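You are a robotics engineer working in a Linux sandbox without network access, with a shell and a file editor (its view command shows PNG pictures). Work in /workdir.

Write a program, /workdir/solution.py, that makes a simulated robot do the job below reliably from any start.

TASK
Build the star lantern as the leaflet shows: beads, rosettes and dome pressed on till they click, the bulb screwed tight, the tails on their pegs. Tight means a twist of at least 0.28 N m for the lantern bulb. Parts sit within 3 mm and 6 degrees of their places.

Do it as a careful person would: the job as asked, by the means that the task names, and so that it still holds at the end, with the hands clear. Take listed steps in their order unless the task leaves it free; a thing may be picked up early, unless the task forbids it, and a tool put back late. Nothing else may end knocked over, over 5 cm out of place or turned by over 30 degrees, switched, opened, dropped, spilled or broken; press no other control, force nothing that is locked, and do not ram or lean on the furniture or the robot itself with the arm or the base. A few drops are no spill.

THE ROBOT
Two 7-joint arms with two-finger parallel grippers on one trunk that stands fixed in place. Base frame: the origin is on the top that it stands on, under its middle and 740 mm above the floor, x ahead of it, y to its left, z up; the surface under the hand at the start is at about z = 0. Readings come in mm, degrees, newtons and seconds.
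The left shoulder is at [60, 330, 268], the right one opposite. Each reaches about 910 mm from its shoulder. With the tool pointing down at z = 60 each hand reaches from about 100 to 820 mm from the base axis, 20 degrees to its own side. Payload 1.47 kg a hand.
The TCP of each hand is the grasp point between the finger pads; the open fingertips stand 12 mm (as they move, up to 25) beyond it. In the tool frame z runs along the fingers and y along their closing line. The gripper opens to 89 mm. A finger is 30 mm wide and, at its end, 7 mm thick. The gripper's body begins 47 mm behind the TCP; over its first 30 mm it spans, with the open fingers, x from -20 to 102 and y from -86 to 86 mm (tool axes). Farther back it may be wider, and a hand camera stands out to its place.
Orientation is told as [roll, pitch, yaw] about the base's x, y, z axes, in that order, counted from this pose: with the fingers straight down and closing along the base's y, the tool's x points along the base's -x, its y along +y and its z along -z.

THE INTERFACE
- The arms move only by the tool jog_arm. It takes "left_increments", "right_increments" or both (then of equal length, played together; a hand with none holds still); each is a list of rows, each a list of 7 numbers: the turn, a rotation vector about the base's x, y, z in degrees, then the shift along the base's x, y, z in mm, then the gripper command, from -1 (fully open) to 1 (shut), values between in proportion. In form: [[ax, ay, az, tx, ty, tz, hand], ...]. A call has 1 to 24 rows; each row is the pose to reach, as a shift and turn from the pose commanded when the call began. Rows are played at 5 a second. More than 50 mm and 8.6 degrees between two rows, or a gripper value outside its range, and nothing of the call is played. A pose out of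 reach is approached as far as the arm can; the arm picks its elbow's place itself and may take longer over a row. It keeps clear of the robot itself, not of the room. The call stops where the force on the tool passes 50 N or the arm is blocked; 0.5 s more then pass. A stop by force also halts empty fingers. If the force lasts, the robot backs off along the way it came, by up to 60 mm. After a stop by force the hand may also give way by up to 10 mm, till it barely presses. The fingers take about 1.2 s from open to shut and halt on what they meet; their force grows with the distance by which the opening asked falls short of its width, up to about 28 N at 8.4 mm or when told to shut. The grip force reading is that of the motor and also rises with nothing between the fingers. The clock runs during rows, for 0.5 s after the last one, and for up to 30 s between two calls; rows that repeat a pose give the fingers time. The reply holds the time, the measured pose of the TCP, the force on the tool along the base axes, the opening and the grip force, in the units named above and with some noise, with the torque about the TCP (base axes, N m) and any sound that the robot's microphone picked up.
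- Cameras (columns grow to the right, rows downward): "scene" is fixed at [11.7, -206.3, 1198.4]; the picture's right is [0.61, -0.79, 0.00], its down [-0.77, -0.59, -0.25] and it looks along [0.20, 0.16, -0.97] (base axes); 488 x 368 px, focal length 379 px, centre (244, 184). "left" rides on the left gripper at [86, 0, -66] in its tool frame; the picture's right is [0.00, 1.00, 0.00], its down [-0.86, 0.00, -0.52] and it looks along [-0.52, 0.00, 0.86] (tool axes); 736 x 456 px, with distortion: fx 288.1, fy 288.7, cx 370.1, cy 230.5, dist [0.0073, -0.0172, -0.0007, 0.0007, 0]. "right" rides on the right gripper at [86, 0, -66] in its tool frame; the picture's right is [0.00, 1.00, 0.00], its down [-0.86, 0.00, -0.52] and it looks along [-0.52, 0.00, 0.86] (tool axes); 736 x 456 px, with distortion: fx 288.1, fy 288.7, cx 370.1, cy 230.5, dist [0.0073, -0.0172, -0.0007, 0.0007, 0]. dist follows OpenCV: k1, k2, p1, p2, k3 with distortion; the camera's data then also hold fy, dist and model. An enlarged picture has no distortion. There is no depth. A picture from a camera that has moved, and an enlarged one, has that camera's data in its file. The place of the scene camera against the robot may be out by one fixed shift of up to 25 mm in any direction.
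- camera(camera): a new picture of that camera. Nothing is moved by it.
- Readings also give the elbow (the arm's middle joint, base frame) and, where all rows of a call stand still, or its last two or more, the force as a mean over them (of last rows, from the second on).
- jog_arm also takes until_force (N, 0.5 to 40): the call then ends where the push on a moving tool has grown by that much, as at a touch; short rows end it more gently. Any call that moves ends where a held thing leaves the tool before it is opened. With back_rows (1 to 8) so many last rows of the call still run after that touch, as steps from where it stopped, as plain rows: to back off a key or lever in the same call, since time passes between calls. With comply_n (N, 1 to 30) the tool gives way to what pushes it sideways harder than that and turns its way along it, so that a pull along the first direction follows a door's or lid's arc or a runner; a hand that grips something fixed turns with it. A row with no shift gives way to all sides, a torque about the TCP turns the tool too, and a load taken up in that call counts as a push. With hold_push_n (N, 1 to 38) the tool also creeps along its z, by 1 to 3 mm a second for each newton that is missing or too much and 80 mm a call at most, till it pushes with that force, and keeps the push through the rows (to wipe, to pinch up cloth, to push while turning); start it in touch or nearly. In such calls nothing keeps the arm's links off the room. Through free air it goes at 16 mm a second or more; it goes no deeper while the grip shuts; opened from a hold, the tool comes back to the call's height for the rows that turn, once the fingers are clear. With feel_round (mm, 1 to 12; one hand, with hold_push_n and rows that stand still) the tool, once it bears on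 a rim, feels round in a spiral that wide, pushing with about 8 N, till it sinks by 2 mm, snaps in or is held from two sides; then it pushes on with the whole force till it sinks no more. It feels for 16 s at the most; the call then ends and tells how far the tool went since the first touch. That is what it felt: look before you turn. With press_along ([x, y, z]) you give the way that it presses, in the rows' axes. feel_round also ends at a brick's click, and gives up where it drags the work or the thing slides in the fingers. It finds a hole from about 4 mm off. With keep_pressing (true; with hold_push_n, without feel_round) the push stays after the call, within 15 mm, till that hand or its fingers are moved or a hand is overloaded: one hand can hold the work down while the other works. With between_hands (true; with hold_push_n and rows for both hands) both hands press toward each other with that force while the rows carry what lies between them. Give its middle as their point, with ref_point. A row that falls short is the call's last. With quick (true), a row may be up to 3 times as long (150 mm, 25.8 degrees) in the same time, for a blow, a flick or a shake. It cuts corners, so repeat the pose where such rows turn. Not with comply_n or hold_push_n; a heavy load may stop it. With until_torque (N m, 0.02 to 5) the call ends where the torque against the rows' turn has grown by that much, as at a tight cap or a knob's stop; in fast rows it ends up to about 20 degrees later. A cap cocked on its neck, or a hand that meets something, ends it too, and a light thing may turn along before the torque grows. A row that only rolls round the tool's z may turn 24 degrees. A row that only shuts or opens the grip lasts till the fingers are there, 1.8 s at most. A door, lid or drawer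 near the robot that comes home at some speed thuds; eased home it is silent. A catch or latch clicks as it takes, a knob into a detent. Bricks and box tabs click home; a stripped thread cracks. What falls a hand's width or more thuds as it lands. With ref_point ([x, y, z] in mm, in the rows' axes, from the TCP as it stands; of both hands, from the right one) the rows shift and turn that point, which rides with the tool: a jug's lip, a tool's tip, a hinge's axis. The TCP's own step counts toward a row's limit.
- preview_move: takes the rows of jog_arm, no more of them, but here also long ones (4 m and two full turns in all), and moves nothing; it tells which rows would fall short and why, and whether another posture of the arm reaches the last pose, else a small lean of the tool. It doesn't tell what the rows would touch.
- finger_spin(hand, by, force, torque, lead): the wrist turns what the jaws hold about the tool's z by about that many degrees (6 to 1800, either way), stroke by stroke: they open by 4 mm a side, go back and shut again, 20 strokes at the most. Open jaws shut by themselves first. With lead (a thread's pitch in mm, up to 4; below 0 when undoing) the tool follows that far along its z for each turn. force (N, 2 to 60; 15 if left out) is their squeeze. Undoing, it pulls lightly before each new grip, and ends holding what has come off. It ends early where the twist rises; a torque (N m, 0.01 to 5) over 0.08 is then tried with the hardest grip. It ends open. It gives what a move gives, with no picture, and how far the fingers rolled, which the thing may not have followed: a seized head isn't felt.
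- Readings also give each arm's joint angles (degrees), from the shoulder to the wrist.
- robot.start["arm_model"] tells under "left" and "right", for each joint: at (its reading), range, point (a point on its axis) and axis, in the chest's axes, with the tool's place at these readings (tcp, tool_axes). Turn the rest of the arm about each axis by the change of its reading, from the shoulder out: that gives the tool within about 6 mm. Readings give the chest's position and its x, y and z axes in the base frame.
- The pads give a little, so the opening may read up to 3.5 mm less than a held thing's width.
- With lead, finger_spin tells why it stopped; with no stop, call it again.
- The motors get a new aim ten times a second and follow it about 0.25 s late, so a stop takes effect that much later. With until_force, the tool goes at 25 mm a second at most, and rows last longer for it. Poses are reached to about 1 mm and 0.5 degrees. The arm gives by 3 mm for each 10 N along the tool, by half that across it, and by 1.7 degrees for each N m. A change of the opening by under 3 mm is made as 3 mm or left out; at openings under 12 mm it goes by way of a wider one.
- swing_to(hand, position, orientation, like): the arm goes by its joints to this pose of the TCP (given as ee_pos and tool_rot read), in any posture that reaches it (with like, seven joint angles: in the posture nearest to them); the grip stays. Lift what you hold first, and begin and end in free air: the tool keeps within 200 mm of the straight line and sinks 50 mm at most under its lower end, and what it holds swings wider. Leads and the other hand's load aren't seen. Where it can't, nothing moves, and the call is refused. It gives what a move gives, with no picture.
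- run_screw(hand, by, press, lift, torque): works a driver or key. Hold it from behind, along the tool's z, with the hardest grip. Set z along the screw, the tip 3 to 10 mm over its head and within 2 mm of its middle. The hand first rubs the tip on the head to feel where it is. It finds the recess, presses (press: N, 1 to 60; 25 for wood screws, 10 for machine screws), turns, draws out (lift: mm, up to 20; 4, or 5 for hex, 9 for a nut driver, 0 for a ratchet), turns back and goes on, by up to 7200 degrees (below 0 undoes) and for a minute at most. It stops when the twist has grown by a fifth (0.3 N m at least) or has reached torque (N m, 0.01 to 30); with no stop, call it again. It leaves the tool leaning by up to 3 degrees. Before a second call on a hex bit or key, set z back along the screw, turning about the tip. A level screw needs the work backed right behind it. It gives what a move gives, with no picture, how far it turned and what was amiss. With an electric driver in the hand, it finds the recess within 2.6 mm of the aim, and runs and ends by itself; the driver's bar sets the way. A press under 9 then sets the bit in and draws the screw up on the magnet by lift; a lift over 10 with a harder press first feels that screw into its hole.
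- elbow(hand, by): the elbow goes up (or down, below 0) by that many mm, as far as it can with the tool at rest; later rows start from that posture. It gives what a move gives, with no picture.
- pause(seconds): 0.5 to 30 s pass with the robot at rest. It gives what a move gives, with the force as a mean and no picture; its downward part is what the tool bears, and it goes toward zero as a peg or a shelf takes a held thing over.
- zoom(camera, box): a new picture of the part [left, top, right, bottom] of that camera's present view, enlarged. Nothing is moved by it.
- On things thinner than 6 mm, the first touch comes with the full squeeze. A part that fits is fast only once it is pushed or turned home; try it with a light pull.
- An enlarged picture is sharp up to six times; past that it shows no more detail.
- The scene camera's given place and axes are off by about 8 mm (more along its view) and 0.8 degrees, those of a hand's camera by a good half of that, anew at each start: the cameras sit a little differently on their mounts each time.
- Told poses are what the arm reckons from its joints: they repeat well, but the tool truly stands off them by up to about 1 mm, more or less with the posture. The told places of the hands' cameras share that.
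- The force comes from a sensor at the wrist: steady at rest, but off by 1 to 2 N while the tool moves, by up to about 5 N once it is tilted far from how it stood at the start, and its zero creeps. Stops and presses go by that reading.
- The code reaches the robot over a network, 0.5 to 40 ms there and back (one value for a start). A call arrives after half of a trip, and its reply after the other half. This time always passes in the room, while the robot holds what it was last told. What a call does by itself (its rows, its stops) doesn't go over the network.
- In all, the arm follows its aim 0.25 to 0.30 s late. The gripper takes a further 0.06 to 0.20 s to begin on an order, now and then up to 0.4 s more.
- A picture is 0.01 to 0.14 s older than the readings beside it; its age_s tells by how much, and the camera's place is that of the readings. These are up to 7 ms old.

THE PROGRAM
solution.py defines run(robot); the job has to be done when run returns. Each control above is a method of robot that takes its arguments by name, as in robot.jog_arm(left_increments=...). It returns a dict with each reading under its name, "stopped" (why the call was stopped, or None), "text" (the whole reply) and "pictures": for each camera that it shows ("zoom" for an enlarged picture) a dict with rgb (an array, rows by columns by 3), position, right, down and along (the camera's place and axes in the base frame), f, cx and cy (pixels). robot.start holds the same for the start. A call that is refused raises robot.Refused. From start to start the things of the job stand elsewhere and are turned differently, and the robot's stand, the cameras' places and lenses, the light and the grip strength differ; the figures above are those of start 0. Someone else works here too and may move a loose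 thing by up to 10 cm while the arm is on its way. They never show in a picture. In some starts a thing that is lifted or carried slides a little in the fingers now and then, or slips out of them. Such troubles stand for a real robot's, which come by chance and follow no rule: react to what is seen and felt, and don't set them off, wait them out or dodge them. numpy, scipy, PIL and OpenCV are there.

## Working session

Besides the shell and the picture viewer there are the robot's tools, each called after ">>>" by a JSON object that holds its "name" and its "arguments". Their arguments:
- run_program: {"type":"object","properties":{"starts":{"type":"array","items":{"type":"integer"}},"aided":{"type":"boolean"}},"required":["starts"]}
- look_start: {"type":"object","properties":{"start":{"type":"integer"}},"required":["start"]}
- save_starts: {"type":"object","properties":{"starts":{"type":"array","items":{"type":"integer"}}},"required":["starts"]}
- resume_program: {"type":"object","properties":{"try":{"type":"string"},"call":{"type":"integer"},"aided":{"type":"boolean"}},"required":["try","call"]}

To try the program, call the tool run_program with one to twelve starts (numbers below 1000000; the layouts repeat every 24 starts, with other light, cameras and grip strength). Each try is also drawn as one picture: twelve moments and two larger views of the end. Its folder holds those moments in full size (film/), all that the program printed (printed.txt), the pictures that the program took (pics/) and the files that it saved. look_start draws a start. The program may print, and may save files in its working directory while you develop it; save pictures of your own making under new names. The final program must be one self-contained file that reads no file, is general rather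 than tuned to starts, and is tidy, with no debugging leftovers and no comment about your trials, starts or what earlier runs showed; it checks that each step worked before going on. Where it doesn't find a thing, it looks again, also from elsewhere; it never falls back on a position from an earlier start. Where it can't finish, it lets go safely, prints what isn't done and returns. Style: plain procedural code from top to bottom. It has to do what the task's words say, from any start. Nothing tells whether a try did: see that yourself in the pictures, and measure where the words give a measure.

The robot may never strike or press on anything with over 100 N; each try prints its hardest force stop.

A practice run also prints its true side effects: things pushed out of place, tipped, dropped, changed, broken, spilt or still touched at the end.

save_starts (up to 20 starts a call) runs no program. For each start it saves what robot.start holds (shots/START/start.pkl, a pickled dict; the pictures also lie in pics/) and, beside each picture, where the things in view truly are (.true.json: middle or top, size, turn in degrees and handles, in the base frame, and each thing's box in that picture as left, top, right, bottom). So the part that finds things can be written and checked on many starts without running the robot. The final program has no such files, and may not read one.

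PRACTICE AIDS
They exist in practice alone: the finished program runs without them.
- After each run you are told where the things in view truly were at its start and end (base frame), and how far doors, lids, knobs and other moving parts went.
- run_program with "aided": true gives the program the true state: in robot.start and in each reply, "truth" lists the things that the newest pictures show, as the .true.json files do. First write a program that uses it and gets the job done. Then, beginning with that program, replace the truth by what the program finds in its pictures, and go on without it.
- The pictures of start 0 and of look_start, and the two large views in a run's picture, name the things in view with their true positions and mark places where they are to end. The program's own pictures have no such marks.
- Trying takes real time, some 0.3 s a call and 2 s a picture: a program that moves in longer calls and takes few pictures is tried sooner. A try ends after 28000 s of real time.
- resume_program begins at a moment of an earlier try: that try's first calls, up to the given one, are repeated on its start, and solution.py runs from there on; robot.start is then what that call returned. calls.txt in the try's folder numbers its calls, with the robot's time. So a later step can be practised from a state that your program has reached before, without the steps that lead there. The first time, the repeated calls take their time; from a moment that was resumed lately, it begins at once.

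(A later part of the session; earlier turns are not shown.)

```bash
cd /workdir && cat src/10_head.py src/20_kit.py src/30_pics.py src/40_fit.py
```

```text
"""Builds the star lantern: points, beads, collar, rosettes, bulb, dome and tails, in the leaflet's order.

Lengths are in mm and angles in degrees; a pose is a 4 x 4 matrix in the base frame. All that the
program has found out so far is kept in one dict, `job`.
"""
import itertools

import cv2
import numpy as np
from numpy.linalg import inv, norm
from scipy.ndimage import binary_fill_holes, gaussian_filter1d
from scipy.optimize import least_squares
from scipy.spatial.transform import Rotation


# ---------------------------------------------------------------- poses

def pose(x=0.0, y=0.0, z=0.0, yaw=0.0, pitch=0.0, roll=0.0):
    T = np.eye(4)
    T[:3, :3] = Rotation.from_euler("xyz", [roll, pitch, yaw], degrees=True).as_matrix()
    T[:3, 3] = x, y, z
    return T


def from_vector(v):
    """The pose of a shift v[:3] and a rotation vector v[3:6]."""
    T = np.eye(4)
    T[:3, :3] = cv2.Rodrigues(np.radians(np.array(v[3:6], float)))[0]
    T[:3, 3] = v[:3]
    return T


def to_vector(T):
    return np.r_[T[:3, 3], Rotation.from_matrix(T[:3, :3]).as_rotvec(degrees=True)]


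def apply(T, points):
    return np.asarray(points, float) @ T[:3, :3].T + T[:3, 3]


def raised(T, by):
    T = T.copy()
    T[2, 3] += by
    return T


def at_height(T, z):
    return raised(T, z - T[2, 3])


def apart(A, B):
    return norm((A - B)[:2, 3])


def heading(v):
    return np.degrees(np.arctan2(v[1], v[0]))


def tilt(T):
    return np.degrees(np.arccos(np.clip(T[2, 2], -1, 1)))


def wrap(angle):
    return (angle + 180) % 360 - 180


def circle(angles):
    a = np.radians(angles)
    return np.stack([np.cos(a), np.sin(a), 0 * a], -1)


# ---------------------------------------------------------------- the kit

def lathe(*profile):
    """Corners of a round body, from (radius, height) pairs."""
    return np.vstack([r * circle(np.arange(0, 360, 7.5)) + [0, 0, z] for r, z in profile])


def slab(low, high, *half):
    """Corners of a flat body, from (x, half width) pairs."""
    return np.array([[x, s * y, z] for x, y in half for s in (1, -1) for z in (low, high)], float)


# Each thing is a union of convex bodies, with its origin on its underside where it is gripped.
BODIES = {
    "point": [slab(0, 8, (-41.6, 20), (-27.7, 30.4), (52.5, 3.55)), slab(8, 19, (-17.5, 6), (16.5, 6))],
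    "bead": [lathe((9.5, 0), (9.5, 12.1), (7.1, 15.7), (0, 17.2))],
    "collar": [lathe((49, 0), (49, 3.1)), lathe((25, 3.1), (25, 18))],
    "rosette": [lathe((17, 0), (16.6, 12), (13.2, 14.9), (0, 18))],
    "bulb": [lathe((11, 15), (13.5, 18), (13.5, 35), (11, 42), (5, 46)), lathe((4, 0), (6.75, 3), (6.75, 15))],
    "dome": [lathe((23.6, 10), (25.5, 22), (24.5, 36), (16.5, 47), (8, 51.2)), lathe((23.55, 0), (23.6, 10))],
    "tail": [slab(0, 9.3, (-16, 10), (16, 10)), slab(0, 13.5, (16, 8), (30, 8)), slab(0, 5.5, (30, 8.7), (90, 17.85))],
}
BULB_TOP = lathe((13.5, 28), (13.5, 35), (11, 42), (5, 46))      # lower down the glass takes the table's colour
HOLES = {"point": [(-32, 8, 3.77), (30, 8, 3.77)], "tail": [(-7, 9.3, 3.78), (7, 9.3, 3.78)],
         "collar": [(0, 18, 19.75)]}        # x, z, radius
COUNTS = {"point": 5, "bead": 5, "collar": 1, "rosette": 5, "bulb": 1, "dome": 1, "tail": 2}
ROUND = ("bead", "collar", "rosette", "bulb", "dome")
CLICKING = ("bead", "rosette", "dome")
# The least and most hue (-90 to 270) and the least saturation of each colour.
COLOURS = {"point": (-14, 15, 0.2), "bead": (38, 64, 0.55), "collar": (200, 250, 0.17), "rosette": (95, 165, 0.2),
           "dome": (17, 37, 0.76), "tail": (-70, -16, 0.17), "gold": (5, 64, 0.66), "wood": (12, 40, 0.1)}
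# Where each kind is gripped: how far along its x, how high the fingertips stay, and its width there.
GRIPS = {"point": (0, 10.5, 12), "bead": (0, 2.5, 19), "collar": (0, 5.5, 50), "rosette": (0, 2.5, 34),
         "bulb": (0, 19, 27), "dome": (0, 14, 51), "tail": (4, 2, 20)}
# The places on the frame, and the height at which a part on its way down first meets its peg.
SEATS = {"point": [pose(yaw=90 + 72 * k) @ pose(74, 0, 6) for k in range(5)],
         "bead": [pose(yaw=90 + 72 * k) @ pose(104, 0, 14) for k in range(5)],
         "collar": [pose(z=14)],
         "rosette": [pose(yaw=126 + 72 * k) @ pose(97, 0, 6) for k in range(5)],
         "bulb": [pose(z=25.5)],
         "dome": [pose(z=33)],
         "tail": [pose(x, -130, 6, -90) for x in (-80, 80)]}
ENTRIES = {"point": 23, "bead": 23, "collar": 41, "rosette": 15, "bulb": 41, "dome": 73, "tail": 20}
# How far over its seat a part may rest once it is on its peg, before it is pressed or screwed home.
RESTS = {"point": 2.5, "bead": 3.5, "collar": 2.5, "rosette": 3.5, "bulb": 10.5, "dome": 4, "tail": 2.5}


def radius_of(kind):
    return norm(np.vstack(BODIES[kind])[:, :2], axis=1).max()


def height_of(kind):
    return np.vstack(BODIES[kind])[:, 2].max()


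def frame_edges():
    """Points on the edges of the frame's flat top and their outward normals; its tabs point along -y."""
    points, normals = [], []

    def arc(centre, radius, angles, side):
        points.append(centre + np.reshape(radius, (-1, 1)) * circle(angles))
        normals.append(side * circle(angles))

    def line(a, b, normal, count):
        points.append(np.linspace(a, b, count))
        normals.append(np.tile(normal, (count, 1)))

    def rim(radius, angles, side):
        arc(0, radius * np.cos(np.radians(4.5)) / np.cos(np.radians(angles % 9 - 4.5)), angles, side)

    angles = np.arange(0, 360, 1.5)
    rim(136.87, angles[abs(abs(angles - 270) - 36) > 9], 1)
    for k in range(10):
        a = 90 + 36 * k
        out = circle(a)
        rim(127.13, a + np.arange(6, 31, 1.5), -1)
        arc(0, 49.55, a + np.arange(13, 24, 2.5), 1)
        for s in (1, -1):
            side = circle(a + 90 * s)
            for r0, r1, half, count in [(54, 84, 4.68, 10), (110, 123, 4.68, 6)] if k % 2 else [(54, 123, 7.68, 20)]:
                line(r0 * out + half * side, r1 * out + half * side, side, count)
            if k % 2:
                arc(97 * out, 10.83, a + s * np.arange(45, 136, 18), 1)
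    for s in (1, -1):
        line([s * 90.7, -108, 0], [s * 90.7, -139, 0], [s, 0, 0], 10)
        line([s * 69.2, -123, 0], [s * 69.2, -139, 0], [-s, 0, 0], 6)
        line([s * 72, -142.7, 0], [s * 88, -142.7, 0], [0, -1, 0], 6)
    return np.vstack(points) + [0, 0, 6], np.vstack(normals)


FRAME_POINTS, FRAME_NORMALS = frame_edges()
FRAME_BODIES = [lathe((137, 6)), lathe((19, 41))]
FRAME_BODIES += [apply(pose(x, -130, 0, 90), slab(0, z, (-h, w), (h, w)))
                 for x in (-80, 80) for z, h, w in ((6, 13, 11), (20, 10, 3))]
FRAME_BODIES += [lathe((3.5, z)) + r * circle(a + 72 * k) for k in range(5) for r, a, z in ((104, 90, 23), (97, 126, 15))]


# ---------------------------------------------------------------- pictures

DOWN = np.diag([-1.0, 1.0, -1.0, 1.0])      # the tool with its fingers straight down
MOUNT = pose(86.5, 0, -66, pitch=-31.15) @ pose(yaw=90)      # a hand's camera in its tool frame, as built


def finger_length(width):
    """How far the fingertips stand beyond the TCP at this opening."""
    return np.interp(width, [0, 11, 22, 35.5, 53.6, 71.6, 89], [24.2, 25, 25, 24.1, 22, 18.3, 12.1])


def prepared(pic, hand, width, white=1):
    """A picture with its told pose, its colours and the place of the fingers in it."""
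    pic = dict(pic, hand=hand, width=width, told=np.eye(4), masks={})
    pic["told"][:3, :3] = Rotation.from_matrix(np.array([pic["right"], pic["down"], pic["along"]]).T).as_matrix()
    pic["told"][:3, 3] = pic["position"]
    rgb = np.float32(pic["rgb"] / 255 / white)
    pic["light"] = rgb ** 2.2
    hue, pic["sat"], pic["val"] = cv2.split(cv2.cvtColor(cv2.GaussianBlur(rgb, (0, 0), 0.8), cv2.COLOR_RGB2HSV))
    pic["hue"] = (hue + 90) % 360 - 90
    tip, half = finger_length(width), width / 2
    sections = [(0, 0), (7, 0), (7, 20), (0, 20)], [(0, 19), (14, 19), (14, 50), (0, 50)], [(0, 38), (22, 38), (60, 80), (0, 80)]
    fingers = [[[x, s * (half + y), tip - z] for x in (-14.5, 14.5) for y, z in section]
               for s in (1, -1) for section in sections]
    pic["fingers"] = [apply(inv(MOUNT), finger) for finger in fingers]
    return pic


def camera_pose(job, pic):
    return pic["told"] @ job["fix"][pic["hand"]]


def pixels(pic, points):
    """Where points, given in the camera's frame, show in the picture."""
    depth = np.maximum(points[..., 2], 1)
    x, y = points[..., 0] / depth, points[..., 1] / depth
    if "dist" in pic:
        k1, k2, p1, p2, k3 = pic["dist"]
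        r = np.minimum(x * x + y * y, 3)
        gain, near = 1 + k1 * r + k2 * r ** 2 + k3 * r ** 3, r < 3
        x, y = (x * gain + near * (2 * p1 * x * y + p2 * (r + 2 * x * x)),
                y * gain + near * (2 * p2 * x * y + p1 * (r + 2 * y * y)))
    return np.stack([pic["cx"] - 0.5 + pic["f"] * x, pic["cy"] - 0.5 + pic.get("fy", pic["f"]) * y], -1)


def point_at(job, pic, uv, height):
    """The point at this height that shows at pixel uv."""
    ray = np.array([0.0, 0.0, 1.0])
    for _ in range(6):
        ray[:2] += (uv - pixels(pic, 100 * ray)) / pic["f"]
    eye = camera_pose(job, pic)
    ray = eye[:3, :3] @ ray
    return eye[:3, 3] + ray * (height - eye[2, 3]) / min(ray[2], -0.01)


def sample(image, uv, outside=0.0):
    """The image's values at the pixels uv (rows by columns by 2, or a plain list)."""
    grid = np.clip(uv, -50, 5000).astype(np.float32)
    if grid.ndim == 2:
        return sample(image, grid[None], outside)[0]
    return cv2.remap(np.asarray(image, np.float32), grid, None, cv2.INTER_LINEAR, borderValue=outside)


def disc(radius):
    return cv2.getStructuringElement(cv2.MORPH_ELLIPSE, (2 * radius + 1, 2 * radius + 1))


def grown(mask, by):
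    return cv2.dilate(np.uint8(mask), disc(by)) > 0


def bridged(mask, by):
    return ~grown(~grown(mask, by), by)


def shadow(pic, bodies, M):
    """The pixels covered by convex bodies at the pose M in the camera's frame."""
    mask = np.zeros(pic["hue"].shape, np.uint8)
    for body in bodies:
        corners = apply(M, body)
        corners = corners[corners[:, 2] > 10]
        if len(corners) > 2:
            hull = cv2.convexHull(np.round(np.clip(pixels(pic, corners), -4000, 4000) * 4).astype(np.int32))
            cv2.fillConvexPoly(mask, hull, 1, shift=2)
    return mask > 0


def finger_mask(job, pic):
    return grown(shadow(pic, pic["fingers"], inv(job["fix"][pic["hand"]])), 3 + int(pic["f"] / 400))


def colour_mask(pic, kind):
    """The pixels that have this kind's colour."""
    if kind not in pic["masks"]:
        pic["masks"][kind] = new_colour_mask(pic, kind)
    return pic["masks"][kind]


def new_colour_mask(pic, kind):
    if kind in ("bulb", "frame"):
        blue = cv2.GaussianBlur(pic["light"][..., 2], (0, 0), 0.8)
        size = int(pic["f"] / 5) | 1
        ground = cv2.morphologyEx(blue, cv2.MORPH_OPEN, np.ones((size, size), np.uint8))
        return (pic["sat"] < 0.26) & (pic["val"] > 0.22) & ((blue > 1.9 * ground) | (pic["sat"] < 0.1))
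    if kind == "paper":
        return bridged((pic["sat"] < 0.22) & (pic["val"] > 0.2), 8)
    if kind == "clutter":
        around = cv2.medianBlur(np.uint8(255 * pic["val"].clip(0, 1)), 41) / 255
        odd = ~colour_mask(pic, "wood") | colour_mask(pic, "paper") | colour_mask(pic, "dome") | (pic["val"] < 0.72 * around)
        return grown(bridged(odd, 8), 1)
    low, high, saturation = COLOURS[kind]
    mask = (pic["hue"] > low) & (pic["hue"] < high) & (pic["sat"] > saturation) & (pic["sat"] * pic["val"] > 0.04)
    if kind in ("point", "tail"):
        count, labels = cv2.connectedComponents(np.uint8(bridged(mask | colour_mask(pic, "gold"), 2)))
        share = np.bincount(labels[mask], minlength=count) / np.bincount(labels.ravel(), minlength=count).clip(1)
        return (share > 0.4)[labels] & (labels > 0)
    return mask


# ---------------------------------------------------------------- fitting shapes to pictures

def outline(pic, kind, M):
    """Points of a thing that lie on its outline or round its holes, and the edge's normals there in the picture."""
    hulls = []
    for body in BODIES[kind]:
        uv = pixels(pic, apply(M, body))
        order = cv2.convexHull(uv.astype(np.float32), returnPoints=False)[:, 0]
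        order = np.r_[order, order[0]]
        sides = np.diff(uv[order], axis=0)
        lengths = norm(sides, axis=1) + 1e-9
        hulls.append((body[order], uv[order[:-1]], sides[:, ::-1] * [1, -1] / lengths[:, None], lengths))
    step = sum(hull[3].sum() for hull in hulls) / 180
    points, normals = [], []
    for corners, _, outward, lengths in hulls:
        ends = np.r_[0, np.cumsum(lengths)]
        along = np.arange(step / 2, ends[-1], step)
        own = np.stack([np.interp(along, ends, corners[:, k]) for k in range(3)], -1)
        uv, free = pixels(pic, apply(M, own)), np.ones(len(own), bool)
        for other, starts, others_outward, _ in hulls:
            if other is not corners:
                free &= ((uv[:, None] - starts) * others_outward).sum(2).max(1) > 2
        points.append(own[free])
        normals.append(outward[np.searchsorted(ends, along) - 1][free])
    ring = circle(np.arange(0, 360, 15))
    for x, z, radius in HOLES.get(kind, []) if inv(M)[2, 3] > 40 else []:
        points.append(radius * ring + [x, 0, z])
        normals.append(flat_normals(pic, M, points[-1], ring))
    return np.vstack(points), np.vstack(normals)


def flat_normals(pic, M, points, normals):
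    """The normals in the picture of edges that lie level in a thing."""
    uv = pixels(pic, apply(M, points))
    across = (pixels(pic, apply(M, points + 0.1 * np.cross(normals, [0, 0, 1]))) - uv)[:, ::-1] * [1, -1]
    return across / (norm(across, axis=1)[:, None] + 1e-9)


def find_edges(image, seen, uv, normals, reach):
    """Along each normal, the offset to the best edge within reach: a drop in a grey image, any change in colours.

    Returns the offsets, where an edge was found, and where one could have been seen.
    """
    steps = np.arange(-reach - 3, reach + 3.01, 1 / 3)
    grid = uv[:, None] + normals[:, None] * steps[:, None]
    along = normals[:, None, ::-1] * [1, -1]
    profile = sum(sample(image, grid + k * along) for k in (-1.2, 0, 1.2)) / 3
    slope = 3 * gaussian_filter1d(profile, 2.2, axis=1, order=1)
    slope, level = (norm(slope, axis=2), norm(profile, axis=2)) if image.ndim == 3 else (-slope, profile)
    before, here, after = slope[:, 8:-10], slope[:, 9:-9], slope[:, 10:-8]
    usable = sample(seen, grid[:, 9:-9]) > 0.99
    peaks = usable & (here > before) & (here >= after) & (here > 0.04 * level[:, 9:-9] + 0.001)
    best = (peaks * here * (1 - 0.6 * abs(steps[9:-9]) / reach)).argmax(1)
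    a, b, c, found = (values[np.arange(len(uv)), best] for values in (before, here, after, peaks))
    return steps[9:-9][best] + (a - c) / np.where(found, a - 2 * b + c, 1) / 6, found, sample(seen, uv) > 0.99


def pull(pic, start, v, leeway, points, normals, offsets, tolerance):
    """Changes v so that the points, at the pose start @ from_vector(v), move by their offsets along their normals.

    `leeway` tells how far each entry of v is expected to be from zero.
    """
    def across(w):
        return (pixels(pic, apply(start @ from_vector(w), points)) * normals).sum(1)

    goal = across(v) + offsets
    noise = 0.06 * np.sqrt(len(points)) * pic["f"] / norm(start[:3, 3])
    slopes = np.stack([(across(v + 0.01 * e) - across(v)) / 0.01 for e in np.eye(6)], 1)
    stiffness = np.diag(1 / np.square(leeway))
    for width in (3 * tolerance, 2 * tolerance, tolerance, tolerance):
        miss = goal - across(v)
        weighted = slopes.T / (1 + (miss / width) ** 2) ** 2 / noise ** 2
        v = v + np.linalg.solve(weighted @ slopes + stiffness, weighted @ miss - stiffness @ v)
    return v


def seated_things(job, frame):
    return [{"kind": kind, "pose": frame @ SEATS[kind][seat]} for kind, seat in job["seated"]]


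def in_sight(job, pic, things=()):
    """The pixels hidden neither by the fingers nor by these things, and not at the picture's border."""
    seen = ~finger_mask(job, pic)
    to_camera = inv(camera_pose(job, pic))
    for thing in things:
        seen &= ~grown(shadow(pic, BODIES[thing["kind"]], to_camera @ thing["pose"]), 4)
    seen[:5] = seen[-5:] = seen[:, :5] = seen[:, -5:] = False
    return seen.astype(np.float32)


def search_outline(pic, seen, kind, start, rest, v, reach):
    """Of the changes within `reach` of v, the one that lays a thing's outline on the most edges.

    The thing's pose in the camera's frame is start @ from_vector(v) @ rest.
    """
    points, normals = (rows[::2] for rows in outline(pic, kind, start @ from_vector(v) @ rest))
    blur = max(1.0, max(reach[:3]) / 14 * pic["f"] / norm(start[:3, 3]))
    image = cv2.GaussianBlur(np.log(pic["light"] + 0.004), (0, 0), blur)
    slopes = [blur * slope * seen[..., None] for slope in np.gradient(image, axis=(1, 0))]
    steps = [np.linspace(-r, r, count) if r else [0] for r, count in zip(reach, [21] * 3 + [9] * 3)]
    shifts, tried = np.array(list(itertools.product(*steps[:3]))), []
    for turn in itertools.product(*steps[3:]):
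        turned = apply(from_vector(v + [0, 0, 0, *turn]) @ rest, points)
        uv = pixels(pic, apply(start, turned + shifts[:, None]))
        across = norm(sum(sample(slope, uv) * n[:, None] for slope, n in zip(slopes, normals.T)), axis=2)
        scores = np.tanh(across / 0.2).mean(1) - 0.02 * norm(shifts, axis=1) / max(reach[:3]) - 0.002 * norm(turn)
        tried.append((scores.max(), v + [*shifts[scores.argmax()], *turn]))
    return max(tried, key=lambda entry: entry[0])[1]


def fit_part(job, pic, kind, guess, reach, leeway, axes=None):
    """The pose of a thing near the guess, and the share of its outline that matches.

    `reach` tells how far to search and `leeway` how far to trust the guess, as shifts along and turns about the
    axes of the pose `axes`, or of the base.
    """
    eye, seen = camera_pose(job, pic), in_sight(job, pic)
    middle = np.eye(4) if axes is None else axes.copy()
    middle[:3, 3] = apply(guess, [0, 0, height_of(kind) / 2])
    start, rest = inv(eye) @ middle, inv(middle) @ guess
    scale, v = pic["f"] / norm(start[:3, 3]), np.zeros(6)
    for share in (1, 0.3) if any(reach) else ():
        v = search_outline(pic, seen, kind, start, rest, v, share * np.array(reach))
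    for span in (max(3.0, 0.8 * scale), max(3.0, 0.5 * scale), 2.5, 2.5):
        M = start @ from_vector(v) @ rest
        points, normals = outline(pic, kind, M)
        offsets, found, visible = find_edges(pic["light"], seen, pixels(pic, apply(M, points)), normals, span)
        if found.sum() < 15:
            return guess, 0.0
        v = pull(pic, start, v, leeway, apply(rest, points[found]), normals[found], offsets[found], span / 2)
    match = (found & visible & (abs(offsets) < max(1.0, 0.25 * scale))).sum() / max(visible.sum(), 40)
    return middle @ from_vector(v) @ rest, match


def fit_resting(job, pic, kind, guess, reach):
    """Fits a thing that can only have shifted, by up to `reach`, and turned a little on what it rests on."""
    turn = 0 if kind in ROUND and abs(guess[2, 2]) > 0.99 else 8
    return fit_part(job, pic, kind, guess, [reach, reach, 0, 0, 0, min(turn, reach)], [9, 9, 0.01, 0.01, 0.01, turn + 0.01])


def fit_frame(job, pic, guess, leeway, reach=4.0):
    """The frame's pose as this picture shows it, and the share of its visible edges that match."""
    seen, image = in_sight(job, pic, seated_things(job, guess) + job["load"]), pic["light"] @ np.float32([0.1, 0.3, 0.6])
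    start, v = inv(camera_pose(job, pic)) @ guess, np.zeros(6)
    scale = pic["f"] / norm(start[:3, 3])
    for share in (1, 1, 0.5, 0.25, 0, 0):
        M, span = start @ from_vector(v), max(2.0, scale * reach * share)
        normals = flat_normals(pic, M, FRAME_POINTS, FRAME_NORMALS)
        offsets, found, visible = find_edges(image, seen, pixels(pic, apply(M, FRAME_POINTS)), normals, span)
        if found.sum() < 50:
            return guess, 0.0
        v = pull(pic, start, v, leeway, FRAME_POINTS[found], normals[found], offsets[found], span / 2.5)
    return guess @ from_vector(v), (found & visible & (abs(offsets) < 0.7)).sum() / max(visible.sum(), 120)
```

```bash
cd /workdir && cat src/45_find.py src/50_room.py src/60_move.py src/70_survey.py
```

```text
# ---------------------------------------------------------------- finding things

def find_frame(job, pic):
    """The frame's pose wherever it is in the picture, and how well it matches."""
    x, y = np.meshgrid(np.arange(-100, 900, 3), np.arange(-900, 900, 3), indexing="ij")
    uv = pixels(pic, apply(inv(camera_pose(job, pic)), np.stack([x, y, 0 * x + 6], -1)))
    white = sample(colour_mask(pic, "frame"), uv)
    radius = np.hypot(*np.mgrid[-150:151:3, -150:151:3])
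    ring = (abs(radius - 132) < 5) * 2.0 - (abs(radius - 132) < 10)
    best = cv2.filter2D(white, -1, ring, borderType=cv2.BORDER_CONSTANT).argmax()
    guesses = [pose(x.flat[best], y.flat[best], 0, yaw) for yaw in range(0, 36, 2)]
    spokes = np.vstack([r * circle(np.arange(18, 360, 36)) for r in range(55, 125, 5)])
    guess = max(guesses, key=lambda T: sample(white, (apply(T, spokes)[:, 1::-1] + [900, 100]) / 3).sum())
    return max((fit_frame(job, pic, guess @ pose(yaw=turn), [8, 8, 5, 0.7, 0.7, 4], 6)
                for turn in range(0, 360, 36)), key=lambda fit: fit[1])


def match_blob(job, pic, kind, blob, seen, rest):
    """The pose, resting this way, at which a thing covers a patch of pixels best, and the overlap."""
    bodies = [BULB_TOP] if kind == "bulb" and tilt(rest) < 10 else BODIES[kind]
    to_camera, corners = inv(camera_pose(job, pic)), apply(rest, np.vstack(bodies))
    middle = (corners.max(0) + corners.min(0)) / 2
    aim = point_at(job, pic, np.argwhere(blob).mean(0)[::-1], middle[2])
    tried = []
    for yaw in [0] if kind in ROUND and abs(rest[2, 2]) > 0.99 else range(0, 360, 10):
        T = pose(*aim, yaw) @ pose(*-middle) @ rest
        for _ in range(3):
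            cover = shadow(pic, bodies, to_camera @ T) & seen
            tried.append((T, (cover & blob).sum() / (cover | blob).sum()))
            if tried[-1][1] < 0.3:
                break
            T = pose(*aim - point_at(job, pic, np.argwhere(cover).mean(0)[::-1], middle[2])) @ T
    return max(tried, key=lambda entry: entry[1])


def find_things(job, pic, kind):
    """The loose things of this kind that the picture shows."""
    seen, eye = in_sight(job, pic, seated_things(job, job["frame"])) > 0, camera_pose(job, pic)
    ground = colour_mask(pic, "wood")
    count, labels, boxes, middles = cv2.connectedComponentsWithStats(np.uint8(colour_mask(pic, kind) & seen))
    found = []
    for k in np.flatnonzero(boxes[1:, 4] > 40) + 1:
        place = point_at(job, pic, middles[k], 10)
        if norm(place - eye[:3, 3]) > 800:
            continue
        if not 0.3 < boxes[k, 4] / max(1, shadow(pic, BODIES[kind], inv(eye) @ pose(*place[:2])).sum()) < 2.5:
            continue
        left, top = (boxes[k, :2] - boxes[k, 2:4].max()).clip(0)
        right, bottom = boxes[k, :2] + 2 * boxes[k, 2:4].max()
        window = np.s_[top:bottom, left:right]
        part = dict(pic, hue=pic["hue"][window], cx=pic["cx"] - left, cy=pic["cy"] - top)
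        blob = binary_fill_holes(labels[window] == k)
        around = grown(blob, 8) & ~grown(blob, 3) & seen[window]
        if ground[window][around].sum() < 0.5 * around.sum():
            continue
        T, overlap = match_blob(job, part, kind, blob, seen[window], np.eye(4))
        if overlap > 0.5:
            T, match = fit_resting(job, pic, kind, T, 0 if kind in ROUND else 6)
            shown = sample(seen, pixels(pic, apply(inv(eye) @ T, outline(pic, kind, inv(eye) @ T)[0]))).mean()
            steep = eye[2, 3] / norm(place - eye[:3, 3])
            found.append({"kind": kind, "pose": T, "score": overlap * match * shown * steep ** 0.5})
    return found


def bare(job, pic, thing):
    """Whether the picture shows bare table where this thing should be."""
    middle = apply(inv(camera_pose(job, pic)) @ thing["pose"], [BODIES[thing["kind"]][0].mean(0)])
    return norm(middle) < 700 and sample(~colour_mask(pic, "clutter"), pixels(pic, middle))[0] > 0.5


def note_things(job, pics):
    """Brings the list of loose parts up to date: keeps of each kind the surest ones, as many as are still needed."""
    loose = []
    for kind in COUNTS:
        wanted, groups = len(open_seats(job, kind)), []
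        fresh = [thing for pic in pics if wanted for thing in find_things(job, pic, kind)]
        for thing in sorted(fresh, key=lambda thing: -thing["score"]) + loose_things(job, kind):
            group = next((g for g in groups if apart(g["pose"], thing["pose"]) < min(radius_of(kind) + 8, 35)), None)
            doubts = sum(bare(job, pic, thing) for pic in pics)
            if group:
                group["score"] += thing["score"]
            elif not doubts or any(thing is new for new in fresh):
                groups.append(dict(thing, score=thing["score"] - 0.4 * doubts))
        loose += sorted((group for group in groups if group["score"] > 0.25), key=lambda group: -group["score"])[:wanted]
    job["loose"] = loose


def loose_things(job, kind):
    return [thing for thing in job["loose"] if thing["kind"] == kind]


def open_seats(job, kind):
    return [seat for seat in range(COUNTS[kind]) if (kind, seat) not in job["seated"]]


def colour_share(job, pic, kind, T, things=()):
    """How much of a part at T has the right colour in the picture, where these things don't hide it."""
    bodies = [BULB_TOP] if kind == "bulb" else BODIES[kind]
    cover = shadow(pic, bodies, inv(camera_pose(job, pic)) @ T) & (in_sight(job, pic, things) > 0)
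    return colour_mask(pic, kind)[cover].sum() / max(cover.sum(), 30)


# ---------------------------------------------------------------- the room to move in

CELL = 2.5
CORNER = np.array([-150.0, -1100.0])
GRID = np.stack(np.meshgrid(np.arange(440), np.arange(880), indexing="ij"), -1) * CELL + CORNER
SHOULDERS = {"left": np.array([60.0, 330.0, 268.0]), "right": np.array([60.0, -330.0, 268.0])}
SIDES = {"left": 1, "right": -1}
WRIST = 246.6       # from the TCP
MARGINS = (0, 2.5, 7.5, 20)
ROBOT_BODIES = [lathe((35, 0), (35, 400))] + [lathe((radius, 0), (radius, top)) + shoulder * [1, 1, 0]
                                              for radius, top in ((64, 14), (48, 400)) for shoulder in SHOULDERS.values()]


def find_leaflet(job, pics):
    """The middle of the leaflet's foot: where its outline has the most paper inside and the least outside."""
    def border(by):
        t = np.linspace(-1, 1, 12)[:, None]
        square = np.vstack([[0, 0, s] + t * [0, 1, 0] for s in (1, -1)] + [[0, s, 0] + t * [0, 0, 1] for s in (1, -1)])
        return apply(pose(pitch=30), square * [0, 212 + by, 151 + by] + [0, 0, 151])

    best = pose(500)
    for step, counts in ((25, (12, 32, 1)), (8, (4, 4, 4)), (3, (3, 3, 2))):
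        guesses = [best @ from_vector([step * i, step * j, 0, 0, 0, step * k / 3])
                   for i, j, k in itertools.product(*(range(-n, n + 1) for n in counts))]
        points = np.array([apply(T, np.vstack([border(-1.5 * step), border(1.5 * step)])) for T in guesses])
        scores = 0
        for pic in pics:
            paper = (2 * colour_mask(pic, "paper") - 1) * in_sight(job, pic)
            inside, outside = np.hsplit(sample(paper, pixels(pic, apply(inv(camera_pose(job, pic)), points))), 2)
            scores += ((inside > 0.5) & (outside < -0.5)).sum(1) - (inside < -0.5).sum(1)
        best = guesses[scores.argmax()]
    return best


def map_clutter(job, pics):
    """The heights of the leaflet and of all else that most pictures show as neither bare table nor a known thing."""
    cells, views = GRID[::2, ::2], []
    for pic in pics:
        to_camera = inv(camera_pose(job, pic))
        known = grown(shadow(pic, known_bodies(job), to_camera), 6)
        masks = np.dstack([np.ones(known.shape), colour_mask(pic, "clutter") & ~known]) * in_sight(job, pic)[..., None]
        views.append((pic, to_camera, masks))
    heights, standing = np.zeros(cells.shape[:2], np.float32), np.ones(cells.shape[:2], bool)
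    for z in (4, 12, 20, 30, 42):
        points = np.dstack([cells, np.full(heights.shape, z)])
        votes = sum(sample(masks, pixels(pic, apply(to_camera, points))) for pic, to_camera, masks in views)
        standing = (votes[..., 1] >= 0.7 * votes[..., 0]) & grown(standing, 2)
        heights[standing] = z + 6
    heights = cv2.resize(heights, GRID.shape[1::-1], interpolation=cv2.INTER_NEAREST)
    behind, aside, _ = np.moveaxis(apply(inv(find_leaflet(job, pics)), np.dstack([GRID, heights])), 2, 0)
    return np.maximum(heights, np.float32((behind + 5) * 1.73 * (behind < 160) * (abs(aside) < 215)))


def bodies_of(things):
    return [apply(thing["pose"], body) for thing in things for body in BODIES[thing["kind"]]]


def known_bodies(job, without=None):
    """The robot's feet, the lantern and the loose parts; one of these parts, or "lantern", may be left out."""
    bodies = ROBOT_BODIES + bodies_of(thing for thing in job["loose"] if thing is not without)
    if job["frame"] is not None and without != "lantern":
        bodies += [apply(job["frame"], body) for body in FRAME_BODIES] + bodies_of(seated_things(job, job["frame"]))
    return bodies


def footprint(corners):
    """The cells of the map under a convex body."""
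    cells = np.zeros(GRID.shape[:2], np.uint8)
    hull = cv2.convexHull(np.int32(np.round((corners[:, 1::-1] - CORNER[::-1]) / CELL * 4)))
    return cv2.fillConvexPoly(cells, hull, 1, shift=2) > 0


def height_maps(job, without=None):
    """How high things stand over each cell of the table, once for each of the MARGINS kept round them."""
    heights = job["clutter"].copy()
    for body in known_bodies(job, without):
        np.maximum(heights, body[:, 2].max(), out=heights, where=footprint(body))
    return [cv2.dilate(heights, disc(int(margin / CELL))) for margin in MARGINS]


def clearance(heights, points):
    """The least height of these points over the map; below 0 where one of them is inside something."""
    i, j = np.round((points[..., :2].reshape(-1, 2) - CORNER) / CELL).astype(int).T
    return (points[..., 2].ravel() - heights[i.clip(0, len(heights) - 1), j.clip(0, heights.shape[1] - 1)]).min()


def hand_points(width):
    """Points on the underside of a hand at this opening, in the hand's frame."""
    tip = finger_length(width)
    fingers = [[x, s * (width / 2 + y), z - tip] for x in np.linspace(-15, 15, 7) for s in (1, -1)
               for y, z in ((0, 0), (3.5, 0), (7, 0), (14, 19), (22, 38), (35, 55))]
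    body = [[x, y, 47] for x in np.linspace(-102, 20, 7) for y in np.linspace(-86, 86, 9)]
    return np.vstack([fingers, body, lathe((50, 130), (55, 230))[::4]])


def crowding(maps, points):
    """What it costs to put these points where they are: 100 and more if they hit something."""
    depths = [max(0, -clearance(heights, points)) for heights in maps]
    return sum(weight * (1 + depth / 20) for weight, depth in zip((100, 20, 6, 1.5), depths) if depth > 0)


def other(hand):
    return "left" if hand == "right" else "right"


def arm_state(hand, H):
    """The wrist's bearing, distance and height from the shoulder, and the hand's twist against that bearing."""
    wrist = apply(H, [0, 0, WRIST]) - SHOULDERS[hand]
    return np.array([heading(wrist), norm(wrist[:2]), wrist[2], (heading(H[:, 1]) - 90 - heading(wrist)) % 360])


def reach_margin(hand, H):
    """How far this pose of the hand is inside the arm's range; below 0 if it is outside."""
    bearing, out, up, twist = arm_state(hand, H)
    beside = norm((apply(H, [0, 0, WRIST]) - SHOULDERS[other(hand)])[:2])
    return min(out - 208, 630 - np.hypot(out - 76, up), 168 - abs(twist - 180), beside - 215,
               3 * (SIDES[hand] * bearing + (87 if out > 240 else 100)), 135 - SIDES[hand] * bearing)


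def way_between(hand, A, B, tuck):
    """Poses from A to B at height 0, round the shoulder and within the wrist's range, drawn in by `tuck` halfway."""
    ends = np.array([arm_state(hand, H) for H in (A, B)])
    wrists = ends[:, 1:2] * circle(ends[:, 0])
    leans = np.array([to_vector(pose(yaw=-end[0] - end[3]) @ H)[3:] for end, H in zip(ends, (A, B))])
    count = int(max(norm(wrists[1] - wrists[0]) / 30, abs(ends[1] - ends[0])[[0, 3]].max() / 7)) + 2
    way = []
    for share in np.linspace(0, 1, count):
        weights = np.array([1 - share, share])
        bearing, _, _, twist = weights @ ends
        out = max(norm(weights @ wrists) - tuck * np.sqrt(4 * weights.prod()), min(215, *ends[:, 1]))
        H = pose(*SHOULDERS[hand] + out * circle(bearing), bearing + twist) @ from_vector([0, 0, 0, *weights @ leans])
        way.append(at_height(H @ pose(z=-WRIST), 0))
    return way


def best_way(maps, hand, A, B, points):
    """The way from A to B on which these points of the hand and its load need the least height, and that height."""
    options = []
    for tuck in (0, 50, 110, 200):
        way = way_between(hand, A, B, tuck)
        swept = np.array([apply(H, points) for H in way])
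        beside = [-clearance(maps[-1], swept[k]) for k in (0, -1)]
        height = 12 - clearance(maps[-1 if max(beside) < 150 else 0], swept)
        options.append((max(height, min(A[2, 3], B[2, 3])) + tuck / 4, way, height))
    return min(options, key=lambda option: option[0])[1:]


# ---------------------------------------------------------------- moving and looking

def command(job, control, **arguments):
    """Calls one of the robot's controls and keeps its readings. Returns why it stopped, if it did."""
    job["read"] = getattr(job["robot"], control)(**arguments)
    job["clicks"] += any(line.startswith("heard") and "snap" in line for line in job["read"]["text"].splitlines())
    return job["read"]["stopped"]


def hand_pose(job, hand):
    """The hand's frame has its origin at the TCP, z up from the fingers and the camera toward -x."""
    roll, pitch, yaw = job["read"][hand + "_tool_rot"]
    return pose(*job["read"][hand + "_ee_pos"], yaw, pitch, roll)


def opening(job, hand):
    return job["read"][hand + "_width"]


def is_at(job, hand, H):
    miss = to_vector(inv(H) @ hand_pose(job, hand))
    return norm(miss[:3]) < 6 and norm(miss[3:]) < 3


def move(job, hand, goals, width=None, step=40.0, **options):
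    """Takes the hand through these poses, with the fingers asked to this width. Returns why it stopped, if it did."""
    if width is not None:
        job["grip"][hand] = float(np.clip(1 - 2 * width / 89, -1, 1))
    way = [hand_pose(job, hand)]
    for goal in goals:
        last = way[-1]
        change = to_vector(inv(last) @ goal)
        count = int(max(norm(change[:3]) / step, norm(change[3:]) / min(step, 8))) + 1
        way += [last @ from_vector(change * k / count) for k in range(1, count + 1)]
    way.append(way[-1])
    for first in range(1, len(way), 24):
        here = way[first - 1]
        if not is_at(job, hand, here):
            return "out of reach"
        rows = [[*to_vector(H @ inv(here))[3:].tolist(), *(H - here)[:3, 3].tolist(), job["grip"][hand]]
                for H in way[first:first + 24]]
        if command(job, "jog_arm", **{hand + "_increments": rows}, **options):
            break
    return job["read"]["stopped"]


def set_fingers(job, hand, width):
    move(job, hand, [hand_pose(job, hand)] * 2, width)


def rise(job, hand, by, width=None):
    return move(job, hand, [raised(hand_pose(job, hand), by)], width, step=25)


def polar(hand, bearing, out, z, twist=180):
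    """The upright hand at this place round its shoulder; at a twist of 180 the camera is outermost."""
    return pose(*(SHOULDERS[hand] + out * circle(bearing))[:2], z, bearing + twist)


def swing(job, hand, H):
    """Swings the arm to this upright pose of the hand, elbow up. Returns whether it went."""
    bearing, out, up, twist = arm_state(hand, H)
    span, upper, fore = np.hypot(out - 76, up), 297.7, 351.2
    at_shoulder = np.degrees(np.arccos((upper ** 2 + span ** 2 - fore ** 2) / (2 * upper * span)))
    at_elbow = np.degrees(np.arccos((upper ** 2 + fore ** 2 - span ** 2) / (2 * upper * fore)))
    shoulder, elbow = 79.8 - heading([out - 76, up]) - at_shoulder, 202.9 - at_elbow
    joints = [-SIDES[hand] * bearing, shoulder, 0, elbow, 0, 180 - shoulder - elbow, SIDES[hand] * (twist - 180)]
    try:
        return not command(job, "swing_to", hand=hand, position=H[:3, 3].tolist(), like=[float(q) for q in joints],
                           orientation=[0, 0, float(heading(H[:, 0]))])
    except job["robot"].Refused:
        return False


def travel(job, hand, goal, width=None):
    """Takes the hand and its load up over what is in the way, across and down. Returns whether it got there."""
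    here = hand_pose(job, hand)
    points = [apply(load["held"], np.vstack(BODIES[load["kind"]])) for load in job["load"]] or [hand_points(30)]
    way, height = best_way(height_maps(job), hand, here, goal, np.vstack(points + [hand_points(opening(job, hand))]))
    heights = np.linspace(here[2, 3], goal[2, 3], len(way)).clip(min(height, 360))
    return not move(job, hand, [*map(at_height, way, heights), goal], width) and is_at(job, hand, goal)


def aloft(hand, H):
    """An upright pose in free air near H, from which the arm can swing."""
    bearing, out, _, twist = arm_state(hand, H)
    return polar(hand, bearing, np.clip(out, 225, 450), np.clip(H[2, 3], 190, 330), np.clip(twist, 12, 348))


def go(job, hand, goal, width=89):
    """Takes the empty hand to the goal; a long way is swung, which also sets the elbow upright again."""
    here = hand_pose(job, hand)
    turn = arm_state(hand, goal)[0] - arm_state(hand, here)[0]
    if abs(turn) / 2 + abs(job["read"][hand + "_joint angles"][2]) > 20:
        if is_at(job, hand, aloft(hand, here)) or travel(job, hand, aloft(hand, here), width):
            swing(job, hand, aloft(hand, goal))
    if (is_at(job, hand, goal) and abs(opening(job, hand) - width) < 4) or travel(job, hand, goal, width):
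        return True
    job["barred"].append((hand, goal))
    return False


def park(job, hand):
    rest = polar(hand, 70 * SIDES[hand], 330, 330)
    return is_at(job, hand, rest) or go(job, hand, rest)


def photo(job, hand):
    pic = job["robot"].camera(camera=hand)["pictures"][hand]
    return prepared(pic, hand, opening(job, hand), job["white"][hand])


def close_up(job, pic, kind, T):
    """An enlarged picture of the thing at T, from where the wide picture was just taken."""
    hand = pic["hand"]
    uv = pixels(pic, apply(inv(camera_pose(job, pic)) @ T, np.vstack(BODIES[kind])))
    size = np.array(pic["hue"].shape[::-1])
    box = size * np.clip(((1.25 * np.ptp(uv, axis=0) + 50) / size).max(), 0.2, 0.9)
    corner = np.clip((uv.min(0) + uv.max(0) - box) / 2, 0, size - box)
    reply = job["robot"].zoom(camera=hand, box=[int(v) for v in (*corner, *corner + box)])
    return prepared(reply["pictures"]["zoom"], hand, opening(job, hand), job["white"][hand])


def viewpoints(job, hand, target, distance, count):
    """So many poses, at most, from which this hand's camera sees the target from different sides."""
    maps, points, views, chosen = height_maps(job), hand_points(89), [], []
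    for yaw, (pitch, slant) in itertools.product(range(0, 360, 15), ((0, 15), (-10, 35), (-25, 50))):
        eye = apply(pose(*target, yaw, -slant), [0, 0, distance])
        H = pose(*eye, yaw, pitch) @ pose(*-(DOWN @ MOUNT)[:3, 3])
        if reach_margin(hand, H) > 5 and not crowding(maps, apply(raised(H, -15), points)):
            views.append((abs(arm_state(hand, H)[3] - 180) / 100 - pitch, H))
    for _, H in sorted(views, key=lambda view: view[0]):
        if len(chosen) < count and all(norm(to_vector(inv(H) @ earlier)[3:]) > 80 for earlier in chosen):
            chosen.append(H)
    return sorted(chosen, key=lambda H: arm_state(hand, H)[3])


def pictures_of(job, hand, target, distance, count):
    """Pictures of a place by this hand, from several sides."""
    views = viewpoints(job, hand, target, distance, count)
    return [photo(job, hand) for H in views if park(job, other(hand)) and go(job, hand, H)]


# ---------------------------------------------------------------- the survey

# The bearings of each sweep, counted outward, and the hand's distances, twists and pitches at each bearing.
SWEEPS = [((90, 45, 0, -45), [(340, 180, 0), (570, 180, 32)]),
          ((110, 68, 22, -22, -60), [(400, 105, 0), (400, 255, 0)])]


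def look_around(job, sweep):
    """Pictures of the whole table from both hands; each sweep sees it from other places."""
    bearings, views = SWEEPS[sweep % len(SWEEPS)]
    pics = []
    for (hand, side), bearing in itertools.product(SIDES.items(), bearings):
        for out, twist, pitch in views:
            H = polar(hand, side * bearing, out, 330, twist) @ pose(pitch=pitch)
            if park(job, other(hand)) and go(job, hand, H):
                pics.append(photo(job, hand))
        views = views[::-1]
    return pics


def frame_white(job, pic, T):
    """The colour of the white frame in this picture, against what it is under even light."""
    uv = pixels(pic, apply(inv(camera_pose(job, pic)) @ T, FRAME_POINTS - 4.5 * FRAME_NORMALS))
    colour = np.median(sample(pic["rgb"], uv[sample(in_sight(job, pic), uv) > 0.9]), 0)
    return colour / colour.mean() / [1.04, 1.02, 0.94]


def calibrate(job, pics):
    """Finds from pictures of the frame where it lies and how each camera truly sits on its hand.

    Returns by how many mm the pictures still disagree.
    """
    fits = [(pic, *find_frame(job, pic)) for pic in pics]
    fits = [(pic, T) for pic, T, match in fits if match > 0.8]
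    if {pic["hand"] for pic, _ in fits} != set(SIDES):
        return np.inf
    fits = [(pic, turned_like(T, fits[0][1])) for pic, T in fits]
    turn = max(range(0, 360, 72), key=lambda turn: sum(
        fit_frame(job, pic, T @ pose(yaw=turn), [2, 2, 2, 0.3, 0.3, 1], 1)[1] for pic, T in fits))
    fits = [(pic, T @ pose(yaw=turn)) for pic, T in fits]
    for hand in SIDES:
        job["white"][hand] = np.median([frame_white(job, pic, T) for pic, T in fits if pic["hand"] == hand], 0)
    sights = [(pic, inv(camera_pose(job, pic)) @ T) for pic, T in fits]

    def gaps(v):
        fix = {"left": from_vector(v[4:10]), "right": from_vector(v[10:])}
        return np.array([to_vector(inv(pose(*v[:4])) @ pic["told"] @ fix[pic["hand"]] @ M) * [1, 1, 1, 3, 3, 3]
                         * (250 / norm(M[:3, 3])) ** 1.5 for pic, M in sights])

    start = np.r_[fits[0][1][:2, 3], 0, heading(fits[0][1][:, 0]), np.zeros(12)]
    stiffness = np.r_[0, 0, 0.3, 0, [0.08, 0.08, 0.08, 0.6, 0.6, 0.6] * 2]
    v = least_squares(lambda v: np.r_[gaps(v).ravel(), stiffness * v], start, loss="soft_l1", f_scale=0.5).x
    job["frame"], job["fix"] = pose(*v[:4]), {"left": from_vector(v[4:10]), "right": from_vector(v[10:])}
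    log("calib", v, norm(gaps(v)[:, :3], axis=1))
    return norm(gaps(v)[:, :3], axis=1).max()


def turned_like(T, known):
    """Of the five poses at which the frame looks alike but for its tabs, the one turned most like the known one."""
    return T @ pose(yaw=72 * round(heading((inv(T) @ known)[:, 0]) / 72))


def survey(job):
    """Finds the frame, the cameras' true places, the parts and all else on the table. Returns whether it could."""
    for hand in SIDES:
        move(job, hand, [at_height(hand_pose(job, hand), 360)], 89)
    for hand in sorted(SIDES, key=lambda hand: -SIDES[hand] * hand_pose(job, hand)[1, 3]):
        swing(job, hand, polar(hand, 70 * SIDES[hand], 330, 330))
    pics = []
    for sweep in range(len(SWEEPS)):
        pics += look_around(job, sweep)
        job["frame"], match = max((find_frame(job, pic) for pic in pics), key=lambda fit: fit[1], default=(None, 0))
        if match < 0.6:
            continue
        job["clutter"] = map_clutter(job, pics)
        for hand in reversed(SIDES):
            pics += pictures_of(job, hand, job["frame"][:3, 3], 260 + 40 * sweep, 3)
        if calibrate(job, pics) < 4:
            pics = [prepared(pic, pic["hand"], pic["width"], job["white"][pic["hand"]]) for pic in pics]
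            note_things(job, pics)
            if sum(thing["score"] > 0.6 for thing in job["loose"]) < sum(COUNTS.values()):
                pics, job["loose"] = pics + look_around(job, sweep + 1), []
                note_things(job, pics)
            job["clutter"] = map_clutter(job, pics)
            dump(job, "survey", pics=[slim(p) for p in pics])
            log("survey", [(t["kind"][:2], round(float(t["score"]), 1)) for t in job["loose"]])
            return True
    return False
```

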